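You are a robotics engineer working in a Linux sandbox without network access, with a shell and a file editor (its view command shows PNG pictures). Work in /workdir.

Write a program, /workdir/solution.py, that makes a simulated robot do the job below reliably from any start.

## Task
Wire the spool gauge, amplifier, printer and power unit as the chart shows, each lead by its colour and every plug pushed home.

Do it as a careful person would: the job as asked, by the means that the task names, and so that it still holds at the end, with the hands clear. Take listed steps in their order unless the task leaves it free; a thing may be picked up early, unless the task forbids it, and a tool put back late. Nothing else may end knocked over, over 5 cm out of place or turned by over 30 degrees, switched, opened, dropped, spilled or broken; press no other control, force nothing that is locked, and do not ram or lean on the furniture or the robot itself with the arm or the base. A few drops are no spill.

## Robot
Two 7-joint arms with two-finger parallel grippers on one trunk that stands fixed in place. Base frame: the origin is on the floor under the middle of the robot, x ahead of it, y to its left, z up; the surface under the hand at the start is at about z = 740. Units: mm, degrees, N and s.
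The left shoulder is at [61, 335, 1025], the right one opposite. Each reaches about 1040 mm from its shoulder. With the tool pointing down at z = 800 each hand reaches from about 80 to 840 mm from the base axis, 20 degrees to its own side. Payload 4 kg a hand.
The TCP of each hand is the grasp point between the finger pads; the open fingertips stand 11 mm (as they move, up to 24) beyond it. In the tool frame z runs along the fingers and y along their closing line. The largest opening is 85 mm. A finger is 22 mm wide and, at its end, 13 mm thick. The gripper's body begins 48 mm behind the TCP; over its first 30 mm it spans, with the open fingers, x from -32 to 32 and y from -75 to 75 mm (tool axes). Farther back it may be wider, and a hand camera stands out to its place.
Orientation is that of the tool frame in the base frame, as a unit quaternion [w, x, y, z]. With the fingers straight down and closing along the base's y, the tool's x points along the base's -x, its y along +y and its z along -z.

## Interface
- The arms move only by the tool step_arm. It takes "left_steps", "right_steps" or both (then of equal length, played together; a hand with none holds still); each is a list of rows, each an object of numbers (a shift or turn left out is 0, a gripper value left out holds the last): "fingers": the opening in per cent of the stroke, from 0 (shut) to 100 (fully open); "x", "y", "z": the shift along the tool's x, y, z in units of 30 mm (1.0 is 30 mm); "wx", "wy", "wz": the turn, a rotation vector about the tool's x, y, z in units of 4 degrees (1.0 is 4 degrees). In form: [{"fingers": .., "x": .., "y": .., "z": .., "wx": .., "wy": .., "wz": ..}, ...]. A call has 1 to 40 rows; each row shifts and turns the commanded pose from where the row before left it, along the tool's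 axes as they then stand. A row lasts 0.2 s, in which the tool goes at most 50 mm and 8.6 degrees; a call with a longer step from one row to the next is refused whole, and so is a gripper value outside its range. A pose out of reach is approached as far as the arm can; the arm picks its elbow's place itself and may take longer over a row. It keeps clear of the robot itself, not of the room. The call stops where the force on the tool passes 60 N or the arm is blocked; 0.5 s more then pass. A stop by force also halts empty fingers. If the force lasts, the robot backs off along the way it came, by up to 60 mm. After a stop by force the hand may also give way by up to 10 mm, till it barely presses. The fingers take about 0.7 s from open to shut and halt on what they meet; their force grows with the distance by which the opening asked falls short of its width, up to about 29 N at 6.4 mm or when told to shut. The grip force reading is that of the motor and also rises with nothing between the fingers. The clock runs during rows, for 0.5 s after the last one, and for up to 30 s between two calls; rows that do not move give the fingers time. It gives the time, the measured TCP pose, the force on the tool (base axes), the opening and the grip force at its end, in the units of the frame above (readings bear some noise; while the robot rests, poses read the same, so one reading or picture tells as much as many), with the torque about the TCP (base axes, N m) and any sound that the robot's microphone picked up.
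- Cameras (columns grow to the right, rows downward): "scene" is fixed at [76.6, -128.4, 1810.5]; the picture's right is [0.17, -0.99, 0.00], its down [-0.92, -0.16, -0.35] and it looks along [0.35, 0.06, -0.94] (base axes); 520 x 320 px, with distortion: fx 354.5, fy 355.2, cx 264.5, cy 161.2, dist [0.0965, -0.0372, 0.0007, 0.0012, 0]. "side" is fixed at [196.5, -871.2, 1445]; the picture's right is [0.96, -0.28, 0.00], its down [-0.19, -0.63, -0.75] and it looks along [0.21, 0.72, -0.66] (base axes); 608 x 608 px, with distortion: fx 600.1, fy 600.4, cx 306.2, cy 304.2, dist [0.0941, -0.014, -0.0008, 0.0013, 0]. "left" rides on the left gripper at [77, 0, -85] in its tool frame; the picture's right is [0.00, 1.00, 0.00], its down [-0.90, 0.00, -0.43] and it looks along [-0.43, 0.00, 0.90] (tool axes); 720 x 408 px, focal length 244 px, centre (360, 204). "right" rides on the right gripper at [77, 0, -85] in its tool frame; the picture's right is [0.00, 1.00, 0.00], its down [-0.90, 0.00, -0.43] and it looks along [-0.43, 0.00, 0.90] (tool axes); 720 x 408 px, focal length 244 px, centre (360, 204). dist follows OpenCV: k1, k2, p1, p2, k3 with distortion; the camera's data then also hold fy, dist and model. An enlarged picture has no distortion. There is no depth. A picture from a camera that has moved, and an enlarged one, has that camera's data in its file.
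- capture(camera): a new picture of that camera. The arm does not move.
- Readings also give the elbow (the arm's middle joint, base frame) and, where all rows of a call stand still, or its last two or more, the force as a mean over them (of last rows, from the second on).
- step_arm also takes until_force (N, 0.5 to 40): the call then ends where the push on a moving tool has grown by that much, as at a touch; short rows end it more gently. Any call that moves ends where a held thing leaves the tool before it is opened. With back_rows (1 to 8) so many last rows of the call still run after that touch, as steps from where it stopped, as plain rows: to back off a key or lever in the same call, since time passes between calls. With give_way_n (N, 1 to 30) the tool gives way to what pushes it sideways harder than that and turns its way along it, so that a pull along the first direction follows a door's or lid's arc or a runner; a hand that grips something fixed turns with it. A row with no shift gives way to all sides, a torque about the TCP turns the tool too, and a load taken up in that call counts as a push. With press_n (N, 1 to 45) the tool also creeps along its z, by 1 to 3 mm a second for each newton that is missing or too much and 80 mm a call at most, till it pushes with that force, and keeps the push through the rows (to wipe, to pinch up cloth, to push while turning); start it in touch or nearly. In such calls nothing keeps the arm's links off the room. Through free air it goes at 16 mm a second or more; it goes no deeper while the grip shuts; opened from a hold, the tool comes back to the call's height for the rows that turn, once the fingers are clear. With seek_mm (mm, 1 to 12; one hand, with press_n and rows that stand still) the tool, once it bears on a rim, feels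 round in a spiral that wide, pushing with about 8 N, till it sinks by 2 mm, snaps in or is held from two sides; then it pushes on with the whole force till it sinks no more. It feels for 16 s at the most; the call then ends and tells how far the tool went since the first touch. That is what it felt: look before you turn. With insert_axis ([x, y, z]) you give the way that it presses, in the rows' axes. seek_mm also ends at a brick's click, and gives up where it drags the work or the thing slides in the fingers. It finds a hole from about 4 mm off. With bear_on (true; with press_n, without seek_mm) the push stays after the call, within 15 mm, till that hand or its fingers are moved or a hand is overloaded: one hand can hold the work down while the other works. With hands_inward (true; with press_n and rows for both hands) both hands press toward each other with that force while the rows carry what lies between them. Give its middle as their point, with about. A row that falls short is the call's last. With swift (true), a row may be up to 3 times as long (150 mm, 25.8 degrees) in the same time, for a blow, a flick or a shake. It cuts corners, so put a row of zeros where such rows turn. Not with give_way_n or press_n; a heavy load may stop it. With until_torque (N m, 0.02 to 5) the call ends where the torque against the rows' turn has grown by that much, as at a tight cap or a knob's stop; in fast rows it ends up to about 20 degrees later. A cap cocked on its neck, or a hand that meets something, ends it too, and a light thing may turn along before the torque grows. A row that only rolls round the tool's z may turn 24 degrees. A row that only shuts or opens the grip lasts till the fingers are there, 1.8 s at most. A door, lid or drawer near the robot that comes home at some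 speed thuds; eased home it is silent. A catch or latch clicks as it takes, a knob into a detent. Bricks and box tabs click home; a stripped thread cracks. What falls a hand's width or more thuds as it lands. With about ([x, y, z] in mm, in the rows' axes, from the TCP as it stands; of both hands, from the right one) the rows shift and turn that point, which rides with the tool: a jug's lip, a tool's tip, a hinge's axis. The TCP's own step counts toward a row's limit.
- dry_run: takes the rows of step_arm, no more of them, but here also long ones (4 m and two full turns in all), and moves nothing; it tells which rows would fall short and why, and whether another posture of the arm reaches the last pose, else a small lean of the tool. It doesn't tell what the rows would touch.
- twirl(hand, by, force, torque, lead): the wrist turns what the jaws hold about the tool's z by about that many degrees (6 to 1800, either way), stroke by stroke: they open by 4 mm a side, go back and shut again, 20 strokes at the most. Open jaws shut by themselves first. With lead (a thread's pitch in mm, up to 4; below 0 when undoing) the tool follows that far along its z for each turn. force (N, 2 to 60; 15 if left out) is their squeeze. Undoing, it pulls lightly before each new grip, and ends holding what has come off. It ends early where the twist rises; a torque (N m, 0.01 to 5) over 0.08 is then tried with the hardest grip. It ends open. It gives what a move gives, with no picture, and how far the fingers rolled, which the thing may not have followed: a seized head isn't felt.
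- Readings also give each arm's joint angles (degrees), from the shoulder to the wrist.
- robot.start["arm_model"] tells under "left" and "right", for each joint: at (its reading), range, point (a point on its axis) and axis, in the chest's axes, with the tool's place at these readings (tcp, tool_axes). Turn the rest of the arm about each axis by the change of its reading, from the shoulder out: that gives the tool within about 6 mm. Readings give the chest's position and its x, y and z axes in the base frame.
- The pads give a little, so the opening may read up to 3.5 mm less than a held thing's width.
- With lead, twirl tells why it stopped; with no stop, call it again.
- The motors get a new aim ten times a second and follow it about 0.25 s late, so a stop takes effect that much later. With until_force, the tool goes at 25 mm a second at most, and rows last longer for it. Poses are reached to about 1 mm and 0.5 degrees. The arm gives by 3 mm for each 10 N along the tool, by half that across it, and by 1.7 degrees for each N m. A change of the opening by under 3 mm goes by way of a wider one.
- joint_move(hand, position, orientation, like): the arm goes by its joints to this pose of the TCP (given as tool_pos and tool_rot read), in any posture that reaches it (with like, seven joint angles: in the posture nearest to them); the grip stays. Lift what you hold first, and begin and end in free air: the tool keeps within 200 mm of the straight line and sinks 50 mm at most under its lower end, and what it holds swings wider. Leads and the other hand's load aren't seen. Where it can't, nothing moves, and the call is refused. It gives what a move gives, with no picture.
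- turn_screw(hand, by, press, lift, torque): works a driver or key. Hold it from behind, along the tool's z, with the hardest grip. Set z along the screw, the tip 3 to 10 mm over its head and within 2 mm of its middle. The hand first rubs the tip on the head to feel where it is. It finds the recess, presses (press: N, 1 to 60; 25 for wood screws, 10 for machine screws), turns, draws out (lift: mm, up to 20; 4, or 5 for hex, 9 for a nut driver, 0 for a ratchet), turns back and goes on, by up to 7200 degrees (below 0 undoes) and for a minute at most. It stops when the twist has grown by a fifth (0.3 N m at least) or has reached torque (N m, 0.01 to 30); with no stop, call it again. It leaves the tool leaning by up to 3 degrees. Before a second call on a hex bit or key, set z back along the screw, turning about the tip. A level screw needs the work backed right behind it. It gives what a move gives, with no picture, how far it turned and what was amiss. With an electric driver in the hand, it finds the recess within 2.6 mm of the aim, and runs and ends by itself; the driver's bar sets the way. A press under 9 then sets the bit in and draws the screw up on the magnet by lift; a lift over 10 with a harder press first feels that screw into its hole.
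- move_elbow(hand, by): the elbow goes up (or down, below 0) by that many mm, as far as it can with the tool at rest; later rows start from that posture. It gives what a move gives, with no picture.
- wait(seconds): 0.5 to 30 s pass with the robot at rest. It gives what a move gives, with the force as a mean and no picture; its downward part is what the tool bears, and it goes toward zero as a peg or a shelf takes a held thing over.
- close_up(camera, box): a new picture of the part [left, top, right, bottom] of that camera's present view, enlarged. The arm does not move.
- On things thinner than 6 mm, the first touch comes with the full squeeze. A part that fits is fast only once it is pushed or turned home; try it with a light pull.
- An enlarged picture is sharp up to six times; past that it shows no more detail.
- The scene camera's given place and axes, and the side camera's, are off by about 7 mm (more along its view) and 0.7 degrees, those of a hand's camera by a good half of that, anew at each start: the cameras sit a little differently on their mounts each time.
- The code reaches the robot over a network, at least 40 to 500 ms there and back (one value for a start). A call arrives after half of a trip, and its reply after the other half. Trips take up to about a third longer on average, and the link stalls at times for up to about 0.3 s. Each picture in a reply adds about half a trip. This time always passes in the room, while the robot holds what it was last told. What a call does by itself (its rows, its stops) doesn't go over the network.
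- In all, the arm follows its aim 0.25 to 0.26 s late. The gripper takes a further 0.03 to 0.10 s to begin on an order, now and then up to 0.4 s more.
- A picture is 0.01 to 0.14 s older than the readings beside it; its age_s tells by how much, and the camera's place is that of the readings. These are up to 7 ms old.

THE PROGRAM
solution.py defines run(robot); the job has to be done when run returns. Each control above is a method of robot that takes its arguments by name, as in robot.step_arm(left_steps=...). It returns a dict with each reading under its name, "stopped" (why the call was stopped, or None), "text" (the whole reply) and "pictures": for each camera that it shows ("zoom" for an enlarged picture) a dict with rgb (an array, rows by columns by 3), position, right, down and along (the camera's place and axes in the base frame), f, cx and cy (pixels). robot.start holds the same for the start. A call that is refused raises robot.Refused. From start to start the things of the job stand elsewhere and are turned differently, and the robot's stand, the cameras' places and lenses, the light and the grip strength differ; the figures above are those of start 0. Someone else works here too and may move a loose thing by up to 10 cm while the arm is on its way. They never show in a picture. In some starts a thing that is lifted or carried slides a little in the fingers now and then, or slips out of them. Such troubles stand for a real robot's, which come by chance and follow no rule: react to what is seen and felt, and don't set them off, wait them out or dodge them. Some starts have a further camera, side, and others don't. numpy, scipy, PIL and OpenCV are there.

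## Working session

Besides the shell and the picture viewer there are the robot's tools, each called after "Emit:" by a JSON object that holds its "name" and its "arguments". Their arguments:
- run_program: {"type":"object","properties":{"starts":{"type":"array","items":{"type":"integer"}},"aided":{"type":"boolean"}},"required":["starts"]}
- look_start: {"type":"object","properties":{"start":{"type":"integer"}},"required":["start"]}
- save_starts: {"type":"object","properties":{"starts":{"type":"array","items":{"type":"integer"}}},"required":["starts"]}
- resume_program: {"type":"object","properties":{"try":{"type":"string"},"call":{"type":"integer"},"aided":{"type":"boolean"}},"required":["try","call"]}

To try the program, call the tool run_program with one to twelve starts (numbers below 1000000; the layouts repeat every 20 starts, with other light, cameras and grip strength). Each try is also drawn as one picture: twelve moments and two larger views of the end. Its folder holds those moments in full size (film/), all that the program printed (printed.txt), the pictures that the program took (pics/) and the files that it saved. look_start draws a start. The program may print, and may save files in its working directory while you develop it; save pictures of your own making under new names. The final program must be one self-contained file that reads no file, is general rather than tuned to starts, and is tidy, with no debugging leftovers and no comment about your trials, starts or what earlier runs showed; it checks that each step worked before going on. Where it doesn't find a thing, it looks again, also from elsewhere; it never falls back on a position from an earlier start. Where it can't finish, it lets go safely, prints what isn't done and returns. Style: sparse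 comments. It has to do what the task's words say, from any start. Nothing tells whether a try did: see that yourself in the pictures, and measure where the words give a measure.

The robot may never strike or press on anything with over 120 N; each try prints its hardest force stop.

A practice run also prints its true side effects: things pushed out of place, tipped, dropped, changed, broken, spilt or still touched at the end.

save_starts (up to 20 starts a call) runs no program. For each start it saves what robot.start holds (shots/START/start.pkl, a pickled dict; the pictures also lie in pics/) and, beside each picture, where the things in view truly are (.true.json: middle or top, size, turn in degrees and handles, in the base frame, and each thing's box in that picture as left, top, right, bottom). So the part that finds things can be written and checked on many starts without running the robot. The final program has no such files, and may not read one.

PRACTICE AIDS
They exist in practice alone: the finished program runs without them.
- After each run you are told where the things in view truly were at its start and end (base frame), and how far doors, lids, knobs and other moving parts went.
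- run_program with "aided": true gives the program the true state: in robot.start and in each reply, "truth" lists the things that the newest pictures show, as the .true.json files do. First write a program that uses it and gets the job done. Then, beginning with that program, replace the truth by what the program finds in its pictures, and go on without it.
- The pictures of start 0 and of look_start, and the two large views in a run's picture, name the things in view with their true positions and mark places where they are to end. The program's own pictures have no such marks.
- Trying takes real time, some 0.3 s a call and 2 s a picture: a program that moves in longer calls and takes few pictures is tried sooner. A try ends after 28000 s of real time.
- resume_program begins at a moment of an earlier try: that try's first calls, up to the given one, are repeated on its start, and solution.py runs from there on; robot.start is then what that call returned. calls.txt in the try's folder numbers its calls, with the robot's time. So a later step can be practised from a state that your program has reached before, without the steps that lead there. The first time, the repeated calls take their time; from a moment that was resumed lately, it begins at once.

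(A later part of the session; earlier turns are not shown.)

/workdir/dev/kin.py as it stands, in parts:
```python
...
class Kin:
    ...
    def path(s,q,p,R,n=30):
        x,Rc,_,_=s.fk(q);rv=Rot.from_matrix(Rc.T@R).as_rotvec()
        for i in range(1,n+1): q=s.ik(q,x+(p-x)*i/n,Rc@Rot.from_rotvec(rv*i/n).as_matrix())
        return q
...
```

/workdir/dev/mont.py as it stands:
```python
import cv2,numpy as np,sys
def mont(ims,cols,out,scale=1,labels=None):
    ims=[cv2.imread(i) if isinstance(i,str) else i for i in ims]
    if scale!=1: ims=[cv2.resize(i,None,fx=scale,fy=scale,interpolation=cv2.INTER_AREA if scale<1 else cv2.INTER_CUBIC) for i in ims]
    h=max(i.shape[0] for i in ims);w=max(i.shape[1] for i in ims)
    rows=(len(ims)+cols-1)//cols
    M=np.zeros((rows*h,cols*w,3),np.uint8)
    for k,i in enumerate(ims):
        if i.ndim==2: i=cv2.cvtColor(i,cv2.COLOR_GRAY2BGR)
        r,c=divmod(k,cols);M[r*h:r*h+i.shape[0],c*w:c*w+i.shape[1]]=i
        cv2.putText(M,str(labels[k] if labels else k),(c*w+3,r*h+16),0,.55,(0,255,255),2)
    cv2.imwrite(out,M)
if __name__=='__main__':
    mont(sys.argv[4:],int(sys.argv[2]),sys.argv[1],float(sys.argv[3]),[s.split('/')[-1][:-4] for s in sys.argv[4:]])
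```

View /workdir/runs/006_start0/film.png

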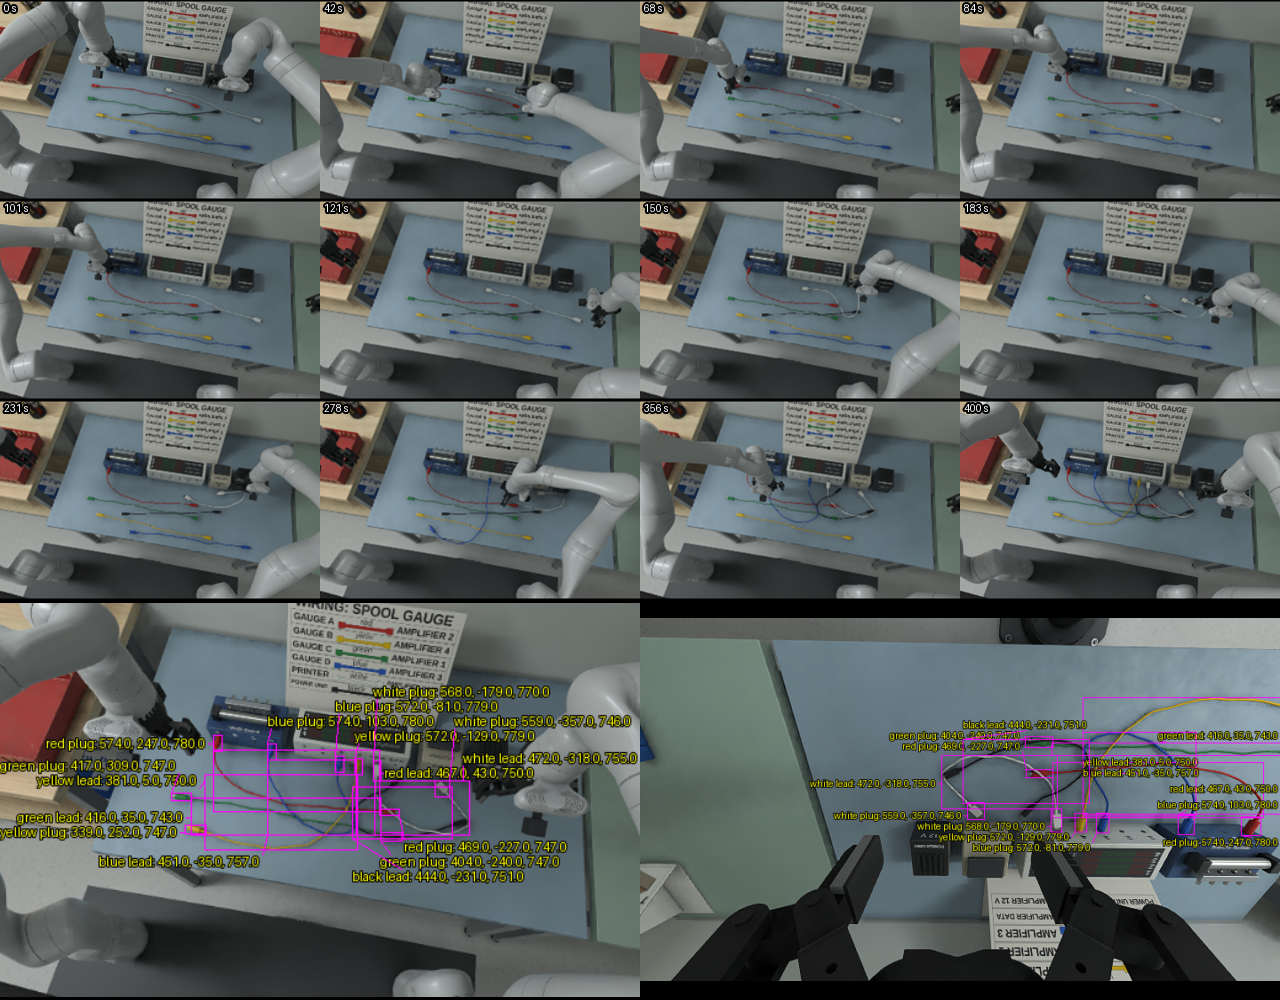

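```bash
cd /workdir && ls runs/006_start0 && cut -c1-260 runs/006_start0/trace.txt | grep -v '^   # [0-9]* step_arm' | head -190
```

```text
calls.txt
film
film.png
log.pkl
pics
printed.txt
solution.py
trace.txt
   # 2 joint_move 20.0 l [390.5, 300.0, 1119.7] F[-0.2, 0.3, 0.8] w85.5 q[-60, 22, -93, 89, -157, -92, -32] 
   # 3 joint_move 35.9 r [390.2, -299.8, 1120.1] F[-0.8, -1.0, 1.0] w85.2 q[-59, 22, -92, 88, -157, -92, -31] 
   # 5 capture right first
{'amplifier': array([ 586. , -110. ,  780.5])}
   # 8 close_up left cal0
   # 9 close_up right cal0
   # 12 close_up left cal1
   # 13 close_up right cal1
   # 16 close_up left cal2
   # 17 close_up right cal2
{'amplifier': array([ 591.6, -104.5,  778.4]), 'gauge': array([590.5, 175.9, 778.4]), 'printer': array([ 592.3, -338.1,  778.4]), 'power unit': array([ 593.1, -464.9,  778.4])} 0.19974176509811908 {'left': array([-0.1, -1.6,  0.8,  0.1,  0. , -0.4]), 'right': 
   # 19 close_up right chart
   # 21 close_up left survey
   # 22 close_up right survey
outline (np.float64(-342.5), np.float64(-612.5), np.float64(591.25))
red [(np.float64(1.0483405321836472), array([492.7, 313.4, 745.6]), np.float64(90.0)), (np.float64(1.0492143923328037), array([ 468.3, -241.9,  745.6]), np.float64(-105.0))]
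   # 23 dry_run every row is in reach
   # 25 close_up left hover red
hover [(np.float64(1.0255206811995734), array([493.2, 311.9, 745.6]), np.float64(90.0))]
touch 27.017010440269132
width 14.6
   # 30 close_up left shut red
   # 32 close_up left held red
   # 35 close_up left pre red
  in [-12.3   0.2  -0.2] [0.2, -0.2, -0.4]
  in [-11.   -0.6  -0.2] [-0.5, 1.0, 0.3]
  in [-10.2  -0.6   0.9] [-1.2, 0.0, 1.5]
  in [-9.7 -0.6  0.9] [-1.8, -1.2, -0.1]
  in [-9.2 -0.7  0.9] [-1.9, -0.4, 1.7]
  in [-8.2 -0.4  1. ] [-3.6, -1.1, 1.4]
  in [-8.2 -0.4  1. ] [-3.5, -0.5, 0.8]
  in [-6.9 -0.5  0.9] [-2.8, -0.8, -0.2]
  in [-6.4 -0.5  0.9] [-5.0, -0.7, 1.2]
  in [-5.8 -0.4  1. ] [-6.1, -0.7, 1.9]
  in [-5.6 -0.5  1. ] [-7.2, -0.1, 2.1]
  in [-5.  -0.5  1.3] [-8.9, -0.1, 2.0]
  in [-4.8 -0.5  1.3] [-9.1, 0.3, 1.5]
  in [-4.5 -0.6  1.3] [-11.6, 0.5, 1.8]
  in [-4.  -0.6  1.4] [-12.4, 0.9, 2.8]
  in [-1.3 -0.6  1.2] [-8.0, 0.1, 2.3]
  in [-0.4 -0.4  1.1] [-9.9, 0.8, 2.4]
  in [-0.1 -0.3  1.1] [-10.5, 0.8, 2.4]
  in [-0.1 -0.3  1.2] [-12.4, -0.6, 4.0]
  in [-0.1 -0.3  1.2] [-15.0, 1.3, 6.2]
  in [ 0.  -0.3  1.2] [-17.4, 0.3, 6.0]
  in [ 0.  -0.3  1.2] [-19.0, -0.4, 5.8]
  out [ 0.  -0.3  1.2] [-16.7, -0.1, 4.9]
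  out [ 0.  -0.3  1.2] [-13.9, 0.0, 3.7]
  out [-0.1 -0.3  1.1] [-13.4, 0.6, 2.8]
  out [-0.1 -0.3  1.1] [-10.4, 0.7, 4.0]
  out [-0.1 -0.3  1.1] [-8.4, 1.4, 1.5]
  out [-0.1 -0.3  1. ] [-7.1, 0.7, 2.0]
  out [-0.2 -0.3  1. ] [-6.3, 0.6, 1.5]
  out [-0.2 -0.3  1. ] [-3.1, 0.3, -0.3]
  out [-0.3 -0.3  0.9] [-1.0, -0.2, -0.2]
  out [-0.3 -0.3  0.9] [2.6, 0.1, -0.7]
  out [-0.4 -0.3  0.8] [4.4, -0.7, -1.6]
  out [-0.5 -0.2  0.8] [6.5, -2.2, -2.7]
  out [-0.6 -0.2  0.7] [9.1, -1.7, -4.0]
  out [-1.5 -0.5  1. ] [8.6, -2.1, -2.8]
seated [ 0.3 -0.8  1.2]
   # 76 close_up left seated red
   # 78 close_up left survey
   # 79 close_up right survey
white [(np.float64(1.0500000000000003), array([535.8, -82.7, 743.9]), np.float64(80.0)), (np.float64(1.0494604905446372), array([ 450.2, -554.5,  743.9]), np.float64(-95.0)), (np.float64(1.0341401883534025), array([536. , -86. , 743.9]), np.float64(75.0))]
   # 80 dry_run every row is in reach
   # 82 close_up right hover white
hover [(np.float64(1.0500000000000003), array([ 446.1, -544. ,  743.9]), np.float64(-105.0))]
touch 26.717010440269178
width 18.0
   # 87 close_up right shut white
   # 89 close_up right held white
   # 92 close_up right pre white
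  in [-10.4  -0.3  -0.1] [-0.1, 0.7, -0.6]
  in [-10.2  -1.2  -0.1] [-2.0, 0.3, 1.3]
  in [-10.2  -1.2  -0.1] [-4.0, -0.3, 0.2]
  in [-10.1  -1.2  -0.1] [-7.5, -0.6, 1.9]
  in [-10.1  -1.1  -0.1] [-9.4, -0.5, 1.8]
  in [-10.1  -1.1  -0.2] [-8.2, -1.2, 1.5]
  in [-10.   -1.1  -0.2] [-9.8, -1.5, 1.1]
  in [-10.   -1.1  -0.3] [-10.8, -0.9, 3.4]
  in [-9.8 -1.  -0.3] [-16.5, -1.1, 4.5]
  in [-9.8 -1.  -0.5] [-15.0, -1.1, 4.2]
  in [-9.8 -1.1 -0.5] [-18.5, 0.0, 3.1]
  out [-9.9 -0.8 -0.9] [-15.9, 0.1, 2.4]
  out [-9.9 -0.8 -1. ] [-17.1, 0.9, 2.8]
  out [-10.   -0.9  -1.1] [-13.8, 0.9, 1.5]
  out [-10.   -0.9  -1.2] [-10.5, 1.2, -0.5]
  out [-10.1  -0.9  -1.3] [-8.3, 0.2, 0.6]
  out [-10.1  -0.8  -1.4] [-8.3, -0.6, -0.4]
  out [-10.1  -0.8  -1.1] [-5.4, -0.5, -1.7]
  out [-10.2  -0.8  -1.1] [-3.5, -0.1, -1.2]
  out [-10.3  -0.7  -0.7] [-2.3, -0.3, -1.1]
  out [-10.1  -0.9   0.6] [-1.0, 0.1, -1.3]
  out [-11.2  -1.    0.5] [-0.4, -0.8, -0.6]
  out [-12.2  -1.2   0.3] [0.0, 0.6, -0.8]
  out [-13.6  -1.1  -0. ] [0.5, 0.3, 0.3]
  out [-14.6  -0.4   0.1] [0.0, 0.0, -1.0]
seated [-0.7  3.1  3.2]
   # 122 close_up right seated white
   # 124 close_up left survey
   # 125 close_up right survey
black [(np.float64(0.9643722105593909), array([359.4, 116.4, 743.7]), np.float64(105.0)), (np.float64(0.8121459113877445), array([ 454.2, -352.5,  743.7]), np.float64(-80.0))]
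   # 126 dry_run every row is in reach
   # 128 close_up right hover black
hover [(np.float64(0.8554536640644074), array([ 455.7, -348.5,  743.7]), np.float64(-80.0))]
touch 32.51701044026913
width 2.4
   # 133 close_up right shut black
   # 135 close_up right held black
   # 138 close_up right pre black
  in [-10.5   0.    0.7] [-0.2, -0.9, -1.3]
  in [-10.5   0.3   0.5] [0.2, 0.0, 0.4]
  in [-8.5 -0.5  0.5] [0.0, 0.0, 0.3]
  in [-7.5 -0.4  0.6] [0.2, -0.4, 0.3]
  in [-7.6 -0.2  0.4] [-0.5, -0.8, -0.7]
  in [-5.5  0.9  0.8] [0.2, -0.6, 0.1]
  in [-4.5  1.   0.7] [0.7, -0.4, -0.1]
  in [-3.5  0.2  0.3] [-0.2, -0.5, 0.6]
  in [-3.6  0.3  0.4] [-0.5, -0.4, 0.2]
  in [-2.3  0.4  0.6] [0.0, 0.2, 0.5]
  in [-1.4  0.4  0.5] [-1.2, -0.1, 0.2]
  in [-1.4  0.4  0.5] [-2.9, 0.0, 0.1]
  in [-1.4  0.4  0.5] [-5.5, -1.0, 0.5]
  in [-1.4  0.4  0.5] [-5.9, -0.5, 2.1]
  in [-1.4  0.4  0.5] [-9.1, 1.4, 2.2]
  in [-1.4  0.4  0.5] [-12.1, 0.9, 2.7]
  in [-1.3  0.4  0.5] [-14.3, 0.1, 4.4]
  in [-1.3  0.4  0.5] [-13.8, 0.9, 3.9]
  in [-1.3  0.4  0.5] [-18.1, 2.6, 5.0]
  out [-1.3  0.4  0.5] [-16.4, 1.7, 4.7]
  out [-1.3  0.4  0.5] [-13.9, 2.8, 3.5]
  out [-1.4  0.4  0.5] [-12.2, 0.8, 3.3]
  out [-1.4  0.4  0.5] [-9.6, 1.6, 2.5]
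  out [-1.4  0.4  0.5] [-5.9, 0.0, 1.6]
  out [-1.4  0.4  0.4] [-4.8, 0.8, 2.4]
  out [-1.4  0.4  0.4] [-3.1, -0.3, -0.2]
  out [-2.   0.2  0.7] [0.4, -0.1, -0.4]
  out [-2.2  0.1  0.7] [0.1, 0.1, 0.2]
  out [-3.7 -0.   0.3] [-0.3, 0.7, 0.1]
  out [-3.9  1.2  0.4] [-0.6, -0.5, -0.4]
  out [-5.   1.   0.3] [0.4, -0.1, 0.1]
  out [-6.2  0.7 -0.8] [0.7, 0.3, 1.0]
  out [-7.1  0.5 -0.8] [0.4, -0.4, -0.4]
seated [4.9 2.9 9.6]
   # 176 close_up right seated black
   # 178 close_up left survey
   # 179 close_up right survey
blue [(np.float64(1.0438625041927612), array([279.1,  55.2, 745.6]), np.float64(95.0)), (np.float64(1.0469272881746294), array([ 299.2, -503.3,  745.6]), np.float64(-90.0))]
   # 180 dry_run every row is in reach
   # 182 close_up right hover blue
hover [(np.float64(1.0500000000000003), array([ 301.2, -497.3,  745.6]), np.float64(-90.0))]
width 14.6
   # 186 close_up right shut blue
   # 188 close_up right held blue
   # 191 close_up right pre blue
seated [-0.2  0.2  1. ]
   # 195 close_up right seated blue
   # 197 close_up left survey
   # 198 close_up right survey
white [(np.float64(0.8977551278613863), array([ 510.7, -189. ,  743.9]), np.float64(70.0)), (np.float64(1.043413206793013), array([ 506.9, -189.1,  743.9]), np.float64(70.0))]
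   # 199 dry_run every row is in reach
   # 201 close_up right hover white
hover [(np.float64(1.03534719035739), array([ 508.6, -180.6,  743.9]), np.float64(70.0))]
width 18.2
   # 205 close_up right shut white
   # 207 close_up right held white
   # 210 close_up right pre white
seated [-0.1 -0.1  2.6]
   # 214 close_up right seated white
   # 216 close_up left survey
   # 217 close_up right survey
black [(np.float64(0.9652909615210126), array([367.8, 116.4, 743.7]), np.float64(100.0)), (np.float64(0.9070516700457251), array([ 454.2, -352. ,  743.7]), np.float64(-85.0))]
   # 218 dry_run every row is in reach
   # 220 close_up right hover black
hover [(np.float64(0.7534876233543314), array([368.9, 104. , 743.7]), np.float64(95.0))]
width 12.7
   # 224 close_up right shut black
   # 226 close_up right held black
   # 229 close_up right pre black
seated [-7.8 -5.9 -7.1]
   # 233 close_up right seated black
   # 235 close_up left survey
   # 236 close_up right survey
blue [(np.float64(1.0500000000000003), array([272. , 153.9, 745.6]), np.float64(95.0))]
   # 237 dry_run every row is in reach
   # 239 close_up left hover blue
hover [(np.float64(0.8818667239021687), array([272.5, 153.4, 745.6]), np.float64(95.0))]
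width 14.5
   # 243 close_up left shut blue
```

```bash
cd /workdir && cat > dev/rl.py <<'EOF'
import pickle,cv2,numpy as np,sys,glob
sys.path.insert(0,'/workdir/dev')
from mont import mont
def load(run):
    out=[]
    f=open(glob.glob('/workdir/runs/'+run+'/log.pkl')[0],'rb')
    while True:
        try: n,name,tag,kw,r=pickle.load(f)
        except Exception: break
        for p in r.get('pictures',{}).values(): p['rgb']=cv2.imdecode(p['rgb'],1)
        out.append((n,name,tag,kw,r))
    return out
def pics(L,pref):
    return [(n,tag,kw.get('camera'),next(iter(r['pictures'].values())),r) for n,name,tag,kw,r in L if name in('close_up','capture') and tag.startswith(pref)]
def src():
    g={}
    exec(''.join(open(f).read() for f in sorted(glob.glob('/workdir/src/[a-y]_*.py'))),g)
    return g
if __name__=='__main__':
    L=load(sys.argv[1]);P=pics(L,tuple(sys.argv[2].split(',')))
    h=int(sys.argv[4]) if len(sys.argv)>4 else 300
    ims=[cv2.resize(p['rgb'][...,::-1],None,fx=h/p['rgb'].shape[0],fy=h/p['rgb'].shape[0],interpolation=cv2.INTER_AREA) for _,_,_,p,_ in P]
    print([p['rgb'].shape[:2] for _,_,_,p,_ in P][:8])
    mont(ims,int(sys.argv[3]),'/workdir/v/m.png',1,[f'{n} {t}' for n,t,*_ in P])
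EOF
python3 dev/rl.py 006_start0 hover,shut,held,pre,seated 10 170; cut -c1-330 runs/006_start0/trace.txt | grep -B1 '^seated' ; grep -A0 "amplifier'" runs/006_start*/trace.txt | cut -c1-700
```

```text
[(408, 720), (408, 720), (408, 720), (408, 720), (408, 720), (408, 720), (408, 720), (408, 720)]
   # 73 step_arm 110.7 l [571.2, 247.0, 797.7] F[0.2, -0.2, 0.1] w14.6 q[-21, 57, -57, 93, -121, -58, -54] ['the left tool went since the first touch: [10.6, -0.3, 1.7]', 'heard: snap', 'stopped in row 3 (left hand): it sank and bears again, or is held from two sides; the commanded pose is now th']
seated [ 0.3 -0.8  1.2]
--
   # 119 step_arm 162.0 r [572.1, -335.1, 799.7] F[-0.6, 0.5, 0.1] w18.0 q[-32, 57, -58, 94, -121, -58, -44] ['the right tool went since the first touch: [9.1, 3.9, 3.0]', 'heard: snap', 'stopped in row 3 (right hand): it sank and bears again, or is held from two sides; the commanded pose is now t']
seated [-0.7  3.1  3.2]
--
   # 173 step_arm 230.7 r [578.6, -462.1, 806.1] F[-0.2, 0.6, -0.4] w2.4 q[-43, 59, -57, 86, -126, -63, -24] ['the right tool went since the first touch: [6.2, 3.3, 8.9]', 'stopped in row 3 (right hand): it sank and bears again, or is held from two sides; the commanded pose is now t']
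seated [4.9 2.9 9.6]
--
   # 192 step_arm 263.7 r [571.9, -80.4, 797.5] F[-1.2, 0.3, 0.0] w14.6 q[0, 59, -53, 82, -123, -62, -66] ['the right tool went since the first touch: [4.9, 0.1, 0.4]', 'stopped in row 3 (right hand): it sank and bears again, or is held from two sides; the commanded pose is now t']
seated [-0.2  0.2  1. ]
--
   # 211 step_arm 295.5 r [572.3, -176.7, 799.1] F[-0.8, 0.0, 0.2] w18.2 q[-12, 57, -56, 92, -120, -58, -62] ['the right tool went since the first touch: [2.1, 0.3, 2.7]', 'stopped in row 3 (right hand): it sank and bears again, or is held from two sides; the commanded pose is now t']
seated [-0.1 -0.1  2.6]
--
   # 230 step_arm 335.6 r [564.8, -230.5, 789.4] F[-7.8, -1.8, 1.5] w12.7 q[-17, 54, -50, 96, -123, -51, -57] ['the right tool went since the first touch: [8.2, -5.1, -4.1]']
seated [-7.8 -5.9 -7.1]
--
   # 249 step_arm 363.2 l [569.6, 103.2, 798.2] F[-0.2, -0.6, -1.0] w14.5 q[2, 54, -42, 83, -136, -56, -56] ['the left tool went since the first touch: [7.3, 0.1, 1.4]', 'heard: snap', 'stopped in row 3 (left hand): it sank and bears again, or is held from two sides; the commanded pose is now th']
seated [-1.8 -0.6  1.7]
--
   # 268 step_arm 394.5 r [572.1, -128.5, 797.3] F[-0.7, -0.4, -0.5] w14.9 q[-4, 56, -50, 88, -125, -56, -62] ['the right tool went since the first touch: [4.4, 0.1, 0.1]', 'stopped in row 3 (right hand): it sank and bears again, or is held from two sides; the commanded pose is now t']
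seated [-0.2  0.1  0.8]
runs/006_start0/trace.txt:{'amplifier': array([ 586. , -110. ,  780.5])}
--
runs/006_start0/trace.txt:{'amplifier': array([ 591.6, -104.5,  778.4]), 'gauge': array([590.5, 175.9, 778.4]), 'printer': array([ 592.3, -338.1,  778.4]), 'power unit': array([ 593.1, -464.9,  778.4])} 0.19974176509811908 {'left': array([-0.1, -1.6,  0.8,  0.1,  0. , -0.4]), 'right': array([ 4.8,  2.1, -5.5,  0.1, -0.7, -0.5])} [ 3.1 12.4 11.5  1.   0.9  0.7  8.8 13.2 12.8  1.4  2.2  0.7  1.1 17.8  4.2  3.2  1.7  2.2  7.5  5.4  9.9 17.6] 0.28861246999452095 [7, 6, 3, 3, 3, 3]
--
runs/006_start11/trace.txt:{'amplifier': array([ 680. , -154. ,  780.5])}
--
runs/006_start11/trace.txt:{'amplifier': array([ 689.7, -155.2,  779.7]), 'gauge': array([689.7, 126.1, 779.7]), 'printer': array([ 689.9, -385.6,  779.7]), 'power unit': array([ 690.3, -506.3,  779.7])} -0.010743647584831088 {'left': array([ 0.6,  1.4, -2.1, -0.3, -0.7, -0.6]), 'right': array([ 0.3,  3.6,  3. , -0.1, -0.3, -0.4])} [ 3.7 12.  11.   1.   0.8  0.5  5.1 13.1 12.   1.3  1.1  0.6  0.8 17.1  2.9  3.   1.6  1.9  4.8  3.1  7.5  9.7] 0.1877091046910516 [7, 7, 3, 2, 3, 3]
--
runs/006_start13/trace.txt:{'amplifier': array([ 640. , -102. ,  780.5])}
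--
runs/006_start13/trace.txt:{'amplifier': array([ 639. , -104.2,  780.6]), 'gauge': array([639.7, 174.4, 780.6]), 'printer': array([ 638.6, -333.7,  780.6]), 'power unit': array([ 638.4, -453.2,  780.6])} -0.08647441327739878 {'left': array([-0. ,  1.9, -5.5, -0.4,  0.4, -0.1]), 'right': array([-2.2, -0.8,  3.2,  0.1,  0. ,  0.1])} [ 3.1 10.9 10.1  0.8  0.8  0.4  5.2 11.4 11.4  0.9  1.2  0.6  0.7 15.2  2.4  2.5  1.3  1.5  3.9  2.6  6.6  9.1] 0.14647557464819203 [7, 6, 4, 3, 4, 3]
--
runs/006_start2/trace.txt:{'amplifier': array([594. ,  -8. , 780.5])}
--
runs/006_start2/trace.txt:{'amplifier': array([591.1,  -5.5, 779.9]), 'gauge': array([589.5, 275.6, 779.9]), 'printer': array([ 592.1, -237.1,  779.9]), 'power unit': array([ 593. , -360. ,  779.9])} 0.27072209627363386 {'left': array([-1.3,  1.7, -0.7,  0.3,  0.3, -0.3]), 'right': array([ 2.4, -2.3, -0.1,  0.1, -0.3,  0.1])} [ 3.6 11.1 10.   1.1  0.9  0.5  6.3 11.5 11.4  0.9  1.4  0.7  0.8 15.4  2.8  2.7  1.4  1.7  4.7  2.9  7.9 11. ] 0.16650059677893095 [7, 6, 3, 3, 4, 2]
```

View /workdir/v/m.png

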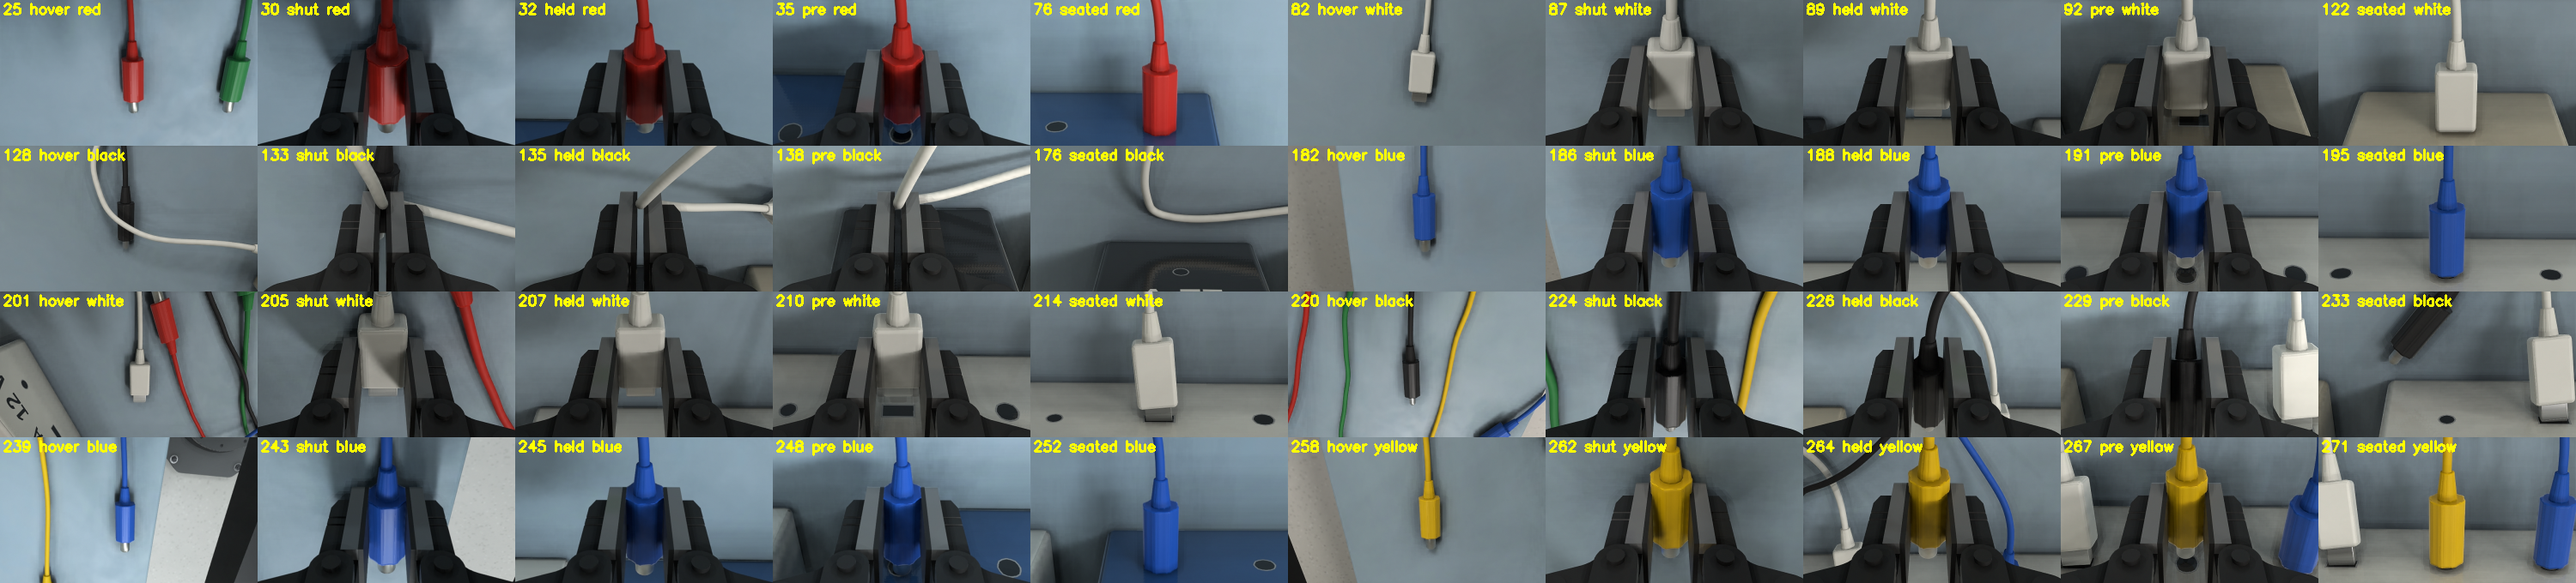

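```bash
cd /workdir && for s in 2 11 13; do echo == $s; grep -E -B1 '^seated' runs/006_start$s/trace.txt | grep -v '^--' | sed -E 's/q\[[^]]*\]//; s/the (left|right) tool went since the first touch//; s/stopped in row 3 \((left|right) hand\)//' | cut -c1-170 | paste - - ; grep -E '^(touch|width)' runs/006_start$s/trace.txt | cut -c1-11| tr '\n' ' '; echo; python3 - <<EOF
import re
cur=[]
for l in open('runs/006_start$s/trace.txt'):
    m=re.match(r'  (in|out) \[\s*(\S+)\s+(\S+)\s+(\S+?)\s*\] \[(\S+),',l)
    if m: cur.append(f'{m[2]}:{float(m[5]):.0f}')
    elif l.startswith('seated') and cur: print(' '.join(cur));cur=[]
EOF
done; python3 - <<'EOF'
import sys;sys.path.insert(0,'/workdir/dev')
from rl import *
L=load('006_start0')
for n,name,tag,kw,r in L:
    if n in (73,192,230): print(r['text'][-700:],'\n',list(r.keys()))
EOF
```

```text
== 2
   # 73 step_arm 133.0 l [572.0, 347.2, 798.2] F[-0.9, 0.7, -0.6] w14.8  [': [5.0, 0.3, 0.2]', ': it sank and bears again, or is held from two sides; the commanded pose i	seated [ 2.3 -0.3  0.2]
   # 125 step_arm 212.1 r [572.4, -235.4, 800.1] F[-1.0, -1.0, -0.5] w17.8  [': [6.2, 2.4, 2.2]', ': it sank and bears again, or is held from two sides; the commanded pos	seated [-0.3  1.8  2.1]
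   # 171 step_arm 286.1 r [571.7, -355.5, 800.2] F[-0.5, 0.1, -0.7] w12.8  [': [8.7, 4.7, 3.0]', 'heard: snap', ': it sank and bears again, or is held from two sides; the	seated [-1.9  4.6  2.2]
   # 190 step_arm 329.8 r [571.9, 19.6, 798.1] F[-0.9, -1.5, 1.0] w14.8  [': [1.8, 0.9, 0.2]', ': it sank and bears again, or is held from two sides; the commanded pose i	seated [0.4 1.2 0.1]
   # 209 step_arm 367.9 r [571.4, -76.9, 800.7] F[-0.8, -1.6, 0.3] w18.1  [': [6.1, 0.0, 0.9]', 'heard: snap', ': it sank and bears again, or is held from two sides; the 	seated [-0.6  0.7  2.7]
   # 234 step_arm 426.3 l [571.9, 203.3, 798.5] F[-0.7, -0.1, 0.2] w14.5  [': [3.7, 0.0, 0.3]', ': it sank and bears again, or is held from two sides; the commanded pose 	seated [ 1.5 -0.2  0.5]
   # 253 step_arm 472.0 r [571.9, -28.9, 798.6] F[-1.6, 0.3, -0.4] w15.1  [': [1.9, 0.5, 0.3]', ': it sank and bears again, or is held from two sides; the commanded pose 	seated [0.1 0.7 0.6]
touch 25.38 width 14.8 touch 25.08 width 17.8 touch 25.58 width 12.6 width 14.8 width 18.1 width 14.5 width 15.1 
-12.2:0 -12.4:0 -11.:0 -9.7:-0 -8.6:-0 -7.4:0 -6.4:1 -6.:-1 -5.:-3 -4.8:-3 -4.:-5 -2.9:-5 -2.7:-5 -2.1:-6 -1.7:-7 -1.1:-8 -1.:-9 -0.6:-10 -0.3:-11 2.5:-10 2.5:-12 2.5:-12 2.5:-13 2.5:-9 2.5:-7 2.5:-3 2.5:-4 2.5:-2 2.5:1 2.4:4 2.4:6 2.4:7 2.3:9 1.:9 -2.9:2 -5.:1
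-10.9:0 -9.9:1 -8.7:-0 -7.4:-0 -6.9:-2 -6.9:-3 -6.8:-5 -6.7:-6 -6.6:-8 -6.6:-10 -6.6:-11 -6.5:-15 -6.5:-16 -6.5:-17 -6.5:-16 -6.1:-18 -6.:-20 -6.1:-18 -6.2:-16 -6.2:-16 -6.3:-14 -6.3:-14 -6.4:-10 -6.5:-9 -6.6:-9 -6.8:-4 -6.9:-4 -6.9:-3 -6.9:-1 -7.4:-1 -9.6:-0
-10.8:-1 -10.7:-4 -10.7:-5 -10.6:-7 -10.5:-9 -10.5:-10 -10.4:-13 -10.4:-13 -10.3:-15 -10.2:-17 -10.:-20 -10.:-20 -10.:-16 -10.:-15 -10.1:-13 -10.1:-10 -9.9:-9 -10.:-5 -10.2:-4 -10.3:-5 -10.5:-2 -10.8:0 -12.7:-1 -12.6:1 -14.1:0
== 11
   # 74 step_arm 122.1 l [671.7, 196.8, 799.5] F[-0.4, 0.1, 0.0] w14.8  [': [8.4, -3.7, 2.4]', ': it sank and bears again, or is held from two sides; the commanded pose i	seated [ 1.4 -1.3  1.6]
   # 131 step_arm 191.2 r [671.7, -384.8, 800.1] F[-0.9, -0.2, -0.7] w18.0  [': [6.4, 1.1, 3.7]', ': it sank and bears again, or is held from two sides; the commanded pos	seated [1.3 0.8 2.2]
   # 188 step_arm 271.2 r [672.4, -505.0, 797.7] F[-11.7, 6.9, 13.4] w13.2  [': [1.6, 0.2, -0.6]']	seated [ 1.5  1.3 -0.2]
   # 207 step_arm 308.6 r [671.7, -130.6, 798.0] F[-2.0, -0.9, -0.5] w14.9  [': [3.4, 0.0, 0.4]', ': it sank and bears again, or is held from two sides; the commanded pos	seated [1.4 0.6 0.1]
   # 226 step_arm 353.3 r [672.0, -226.6, 799.2] F[-12.0, -1.8, -3.3] w18.0  [': [0.9, 0.3, 0.2]']	seated [1.7 0.6 1.3]
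   # 245 step_arm 383.2 r [671.2, -274.6, 792.9] F[-1.7, 0.1, 0.8] w12.8  [': [14.3, -0.5, -2.0]', ': it sank and bears again, or is held from two sides; the commanded po	seated [ 1.   0.6 -5. ]
   # 264 step_arm 413.1 l [671.6, 53.0, 798.4] F[-1.3, -0.9, -0.1] w15.0  [': [7.3, -0.1, 0.5]', 'heard: snap', ': it sank and bears again, or is held from two sides; the	seated [ 1.3 -1.1  0.5]
   # 283 step_arm 446.2 r [671.8, -178.9, 798.0] F[-1.7, 0.0, 0.6] w15.1  [': [6.5, 0.3, 0.5]', ': it sank and bears again, or is held from two sides; the commanded pose 	seated [1.5 0.3 0.1]
touch 25.38 width 14.8 touch 25.48 width 18.0 touch 25.68 width 13.1 width 14.9 width 18.0 width 13.0 width 15.0 width 16.4 
-12.4:-0 -11.4:-1 -10.6:-0 -9.6:-0 -8.5:-0 -7.6:0 -6.8:-0 -6.1:-2 -5.:-1 -5.:-4 -4.7:-3 -4.3:-3 -2.6:-5 -2.3:-6 -1.9:-8 -1.6:-8 -1.:-11 -0.8:-10 -0.5:-11 1.9:-10 2.:-12 2.:-15 2.:-14 2.:-9 2.:-8 2.:-7 1.9:-4 1.9:-4 1.9:0 1.9:2 1.8:5 1.8:6 1.7:9 1.1:9 0.1:9 -3.6:4
-11.9:-1 -10.8:-0 -9.4:-0 -8.1:-0 -8.2:-1 -6.5:1 -5.6:-1 -4.8:-2 -3.7:-3 -3.3:-4 -3.1:-6 -2.4:-6 -2.1:-8 -1.6:-8 -0.7:-10 -0.4:-12 -0.2:-12 2.:-9 2.1:-13 2.1:-12 2.1:-15 2.1:-18 2.1:-19 2.1:-16 2.1:-11 2.1:-8 2.1:-7 2.1:-4 2.:-0 2.:-2 2.:1 1.9:6 1.9:7 1.6:8 1.6:10 -0.3:8
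-10.8:0 -10.7:-0 -9.3:0 -8.3:1 -7.3:0 -6.3:0 -5.4:0 -4.3:1 -3.3:-0 -2.5:-0 -1.8:-3 -1.3:-3 -0.2:-4 -0.2:-4 0.:-6 0.8:-6 1.1:-7 1.3:-9 1.3:-12 1.3:-14 1.3:-18 1.3:-20 1.4:-18 1.4:-17 1.4:-13 1.4:-10 1.4:-8 1.3:-9 1.3:-4 1.3:-2 1.3:0 1.2:3 0.4:3 -3.:-0 -4.1:-0 -5.3:-1
== 13
   # 73 step_arm 111.5 l [622.1, 247.2, 798.4] F[-1.9, -0.5, 0.5] w14.5  [': [5.1, -0.1, 0.0]', ': it sank and bears again, or is held from two sides; the commanded pose 	seated [ 1.7  0.7 -0.4]
   # 130 step_arm 183.8 r [622.1, -335.4, 801.5] F[-0.3, 0.3, -0.2] w18.0  [': [9.2, -1.4, 3.7]', 'heard: snap', ': it sank and bears again, or is held from two sides; th	seated [ 2.9 -1.7  2.7]
   # 187 step_arm 253.2 r [622.2, -454.5, 800.4] F[0.0, 0.2, 0.4] w12.9  [': [6.0, 0.0, 0.6]', 'heard: snap', ': it sank and bears again, or is held from two sides; the c	seated [ 3.2 -1.4  1.6]
   # 206 step_arm 284.6 r [621.2, -80.2, 799.7] F[-0.5, 0.0, -0.8] w14.7  [': [5.5, 0.1, 0.6]', 'heard: snap', ': it sank and bears again, or is held from two sides; the 	seated [1.5 0.  0.9]
   # 225 step_arm 327.1 r [622.1, -188.8, 799.5] F[-10.3, -2.6, -2.3] w18.0  [': [-0.1, -12.4, 0.1]']	seated [  2.6 -12.6   0.7]
   # 248 step_arm 362.4 l [620.0, 103.2, 802.0] F[-1.1, 0.1, -0.4] w14.7  [': [11.8, 2.0, 2.8]', 'heard: snap', ': it sank and bears again, or is held from two sides; the	seated [-0.2  0.7  3.2]
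   # 267 step_arm 398.3 r [622.0, -128.2, 799.2] F[-1.7, -1.0, 0.6] w14.9  [': [2.0, 0.4, 0.2]', ': it sank and bears again, or is held from two sides; the commanded pose	seated [2.4 0.  0.4]
touch 24.68 width 14.5 touch 24.38 width 18.0 touch 24.78 width 12.9 width 14.7 width 18.4 width 14.7 width 14.9 
-13.5:1 -12.5:0 -10.7:0 -9.7:0 -8.9:0 -7.2:0 -6.3:-1 -6.1:-1 -5.3:-3 -4.4:-4 -4.2:-3 -3.3:-4 -3.2:-4 -2.5:-6 -1.6:-7 -1.4:-7 -1.1:-8 -0.2:-12 -0.1:-12 1.7:-11 1.7:-12 1.7:-14 1.7:-15 1.7:-10 1.7:-9 1.7:-6 1.7:-3 1.7:-2 1.6:0 1.6:2 1.6:5 1.5:6 1.5:8 0.5:9 0.:8 -3.7:4
-11.2:0 -10.3:-0 -8.6:-1 -8.7:-0 -7.:-2 -6.4:-1 -6.1:-3 -5.1:-4 -5.:-5 -4.5:-6 -3.6:-8 -3.4:-10 -2.6:-9 -2.6:-10 -2.4:-11 -2.:-11 0.9:-9 1.5:-10 1.6:-11 1.7:-13 1.7:-15 1.8:-18 1.7:-16 1.7:-14 1.7:-14 1.6:-9 1.6:-7 1.6:-7 1.6:-5 1.5:-1 1.5:-0 1.4:2 1.3:5 1.3:9 1.:9 -0.3:8
-10.7:-0 -9.8:-0 -8.5:0 -7.8:-0 -6.7:0 -5.8:0 -5.3:-2 -4.7:-3 -4.4:-2 -3.4:-3 -3.:-6 -2.:-6 -1.6:-7 -1.5:-8 -1.2:-9 -0.7:-10 -0.5:-11 2.1:-11 3.2:-9 3.6:-9 3.8:-12 3.8:-14 3.8:-12 3.8:-9 3.8:-7 3.8:-5 3.8:-3 3.7:-1 3.7:1 3.6:2 3.6:4 3.5:6 3.4:7 2.5:9 1.3:8 0.1:10
right_tool_pos: [401.7, -615.4, 1091.5]
right_tool_rot: [0.0, 0.001, 1.0, 0.001]
right_contact_force: [-0.5, -0.8, -0.5]
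right_mean force: [0.05, 0.04, -0.08]
right_ft_torque: [0.02, 0.02, 0.02]
right_width: 27.9
right_finger_force: 0.2
right_joint angles: [-80.7, 42.7, -89.1, 74.5, -136.4, -100.8, 2.0]
right_elbow: [92.9, -606.6, 1336.5]
left joints allow a turn about the tool's z of: [240.0, -160.0]
the left tool went since the first touch: [10.6, -0.3, 1.7]
chest position: [0.1, 0.2, 1024.8]
chest axes: [[1.0, 0.0, 0.0], [0.0, 1.0, 0.0], [0.0, 0.0, 1.0]]
heard: snap
stopped in row 3 (left hand): it sank and bears again, or is held from two sides; the commanded pose is now the measured one 
 ['stopped', 'text', 't', 'left_tool_pos', 'left_tool_rot', 'left_contact_force', 'left_mean force', 'left_ft_torque', 'left_width', 'left_finger_force', 'left_joint angles', 'left_elbow', 'right_tool_pos', 'right_tool_rot', 'right_contact_force', 'right_mean force', 'right_ft_torque', 'right_width', 'right_finger_force', 'right_joint angles', 'right_elbow', "left joints allow a turn about the tool's z of", 'the left tool went since the first touch', 'chest position', 'chest axes', 'heard', 'stopped in row 3 (left hand)', 'truth', 'pictures']
75.0]
right_tool_pos: [571.9, -80.4, 797.5]
right_tool_rot: [0.044, 0.001, 0.999, -0.003]
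right_contact_force: [-1.2, 0.3, 0.0]
right_mean force: [-7.97, -0.04, 1.07]
right_ft_torque: [-0.01, -0.05, 0.01]
right_width: 14.6
right_finger_force: 29.0
right_joint angles: [0.5, 59.9, -53.8, 82.5, -123.7, -62.0, -66.1]
right_elbow: [422.3, -336.7, 1239.7]
right joints allow a turn about the tool's z of: [140.0, -250.0]
the right tool went since the first touch: [4.9, 0.1, 0.4]
chest position: [0.1, 0.2, 1024.8]
chest axes: [[1.0, 0.0, 0.0], [0.0, 1.0, 0.0], [0.0, 0.0, 1.0]]
stopped in row 3 (right hand): it sank and bears again, or is held from two sides; the commanded pose is now the measured one 
 ['stopped', 'text', 't', 'left_tool_pos', 'left_tool_rot', 'left_contact_force', 'left_mean force', 'left_ft_torque', 'left_width', 'left_finger_force', 'left_joint angles', 'left_elbow', 'right_tool_pos', 'right_tool_rot', 'right_contact_force', 'right_mean force', 'right_ft_torque', 'right_width', 'right_finger_force', 'right_joint angles', 'right_elbow', "right joints allow a turn about the tool's z of", 'the right tool went since the first touch', 'chest position', 'chest axes', 'stopped in row 3 (right hand)', 'truth', 'pictures']
nger_force: 0.0
left_joint angles: [-74.5, 33.1, -95.0, 89.1, -146.9, -93.8, -19.5]
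left_elbow: [108.6, 551.8, 1381.0]
right_tool_pos: [564.8, -230.5, 789.4]
right_tool_rot: [0.051, 0.002, 0.999, -0.003]
right_contact_force: [-7.8, -1.8, 1.5]
right_mean force: [-7.74, 0.29, 0.03]
right_ft_torque: [0.07, -0.12, -0.01]
right_width: 12.7
right_finger_force: 28.7
right_joint angles: [-17.3, 54.2, -50.6, 96.7, -123.5, -51.5, -57.1]
right_elbow: [379.3, -435.1, 1274.7]
right joints allow a turn about the tool's z of: [160.0, -240.0]
the right tool went since the first touch: [8.2, -5.1, -4.1]
chest position: [-0.1, 0.2, 1024.8]
chest axes: [[1.0, 0.0, 0.0002], [0.0, 1.0, 0.0], [-0.0002, 0.0, 1.0]] 
 ['stopped', 'text', 't', 'left_tool_pos', 'left_tool_rot', 'left_contact_force', 'left_mean force', 'left_ft_torque', 'left_width', 'left_finger_force', 'left_joint angles', 'left_elbow', 'right_tool_pos', 'right_tool_rot', 'right_contact_force', 'right_mean force', 'right_ft_torque', 'right_width', 'right_finger_force', 'right_joint angles', 'right_elbow', "right joints allow a turn about the tool's z of", 'the right tool went since the first touch', 'chest position', 'chest axes', 'truth', 'pictures']
```

```bash
cd /workdir && cat > dev/rl2.py <<'EOF'
from rl import *
# rows per job, cropped to the middle
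runs=sys.argv[1].split(',');tags=tuple(sys.argv[2].split(','));cols=int(sys.argv[3]);h=int(sys.argv[4])
ims=[];lab=[]
for run in runs:
    for n,t,_,p,_ in pics(load(run),tags):
        im=p['rgb'][...,::-1];w=im.shape[1];im=im[:,w//2-170:w//2+170]
        ims.append(cv2.resize(im,None,fx=h/im.shape[0],fy=h/im.shape[0],interpolation=cv2.INTER_AREA));lab.append(f'{n} {t[:4]}')
mont(ims,cols,'/workdir/v/m.png',1,lab)
EOF
cd dev && python3 rl2.py 006_start11,006_start13 shut,held,pre,seated 12 200
```

```text
(no output)
```

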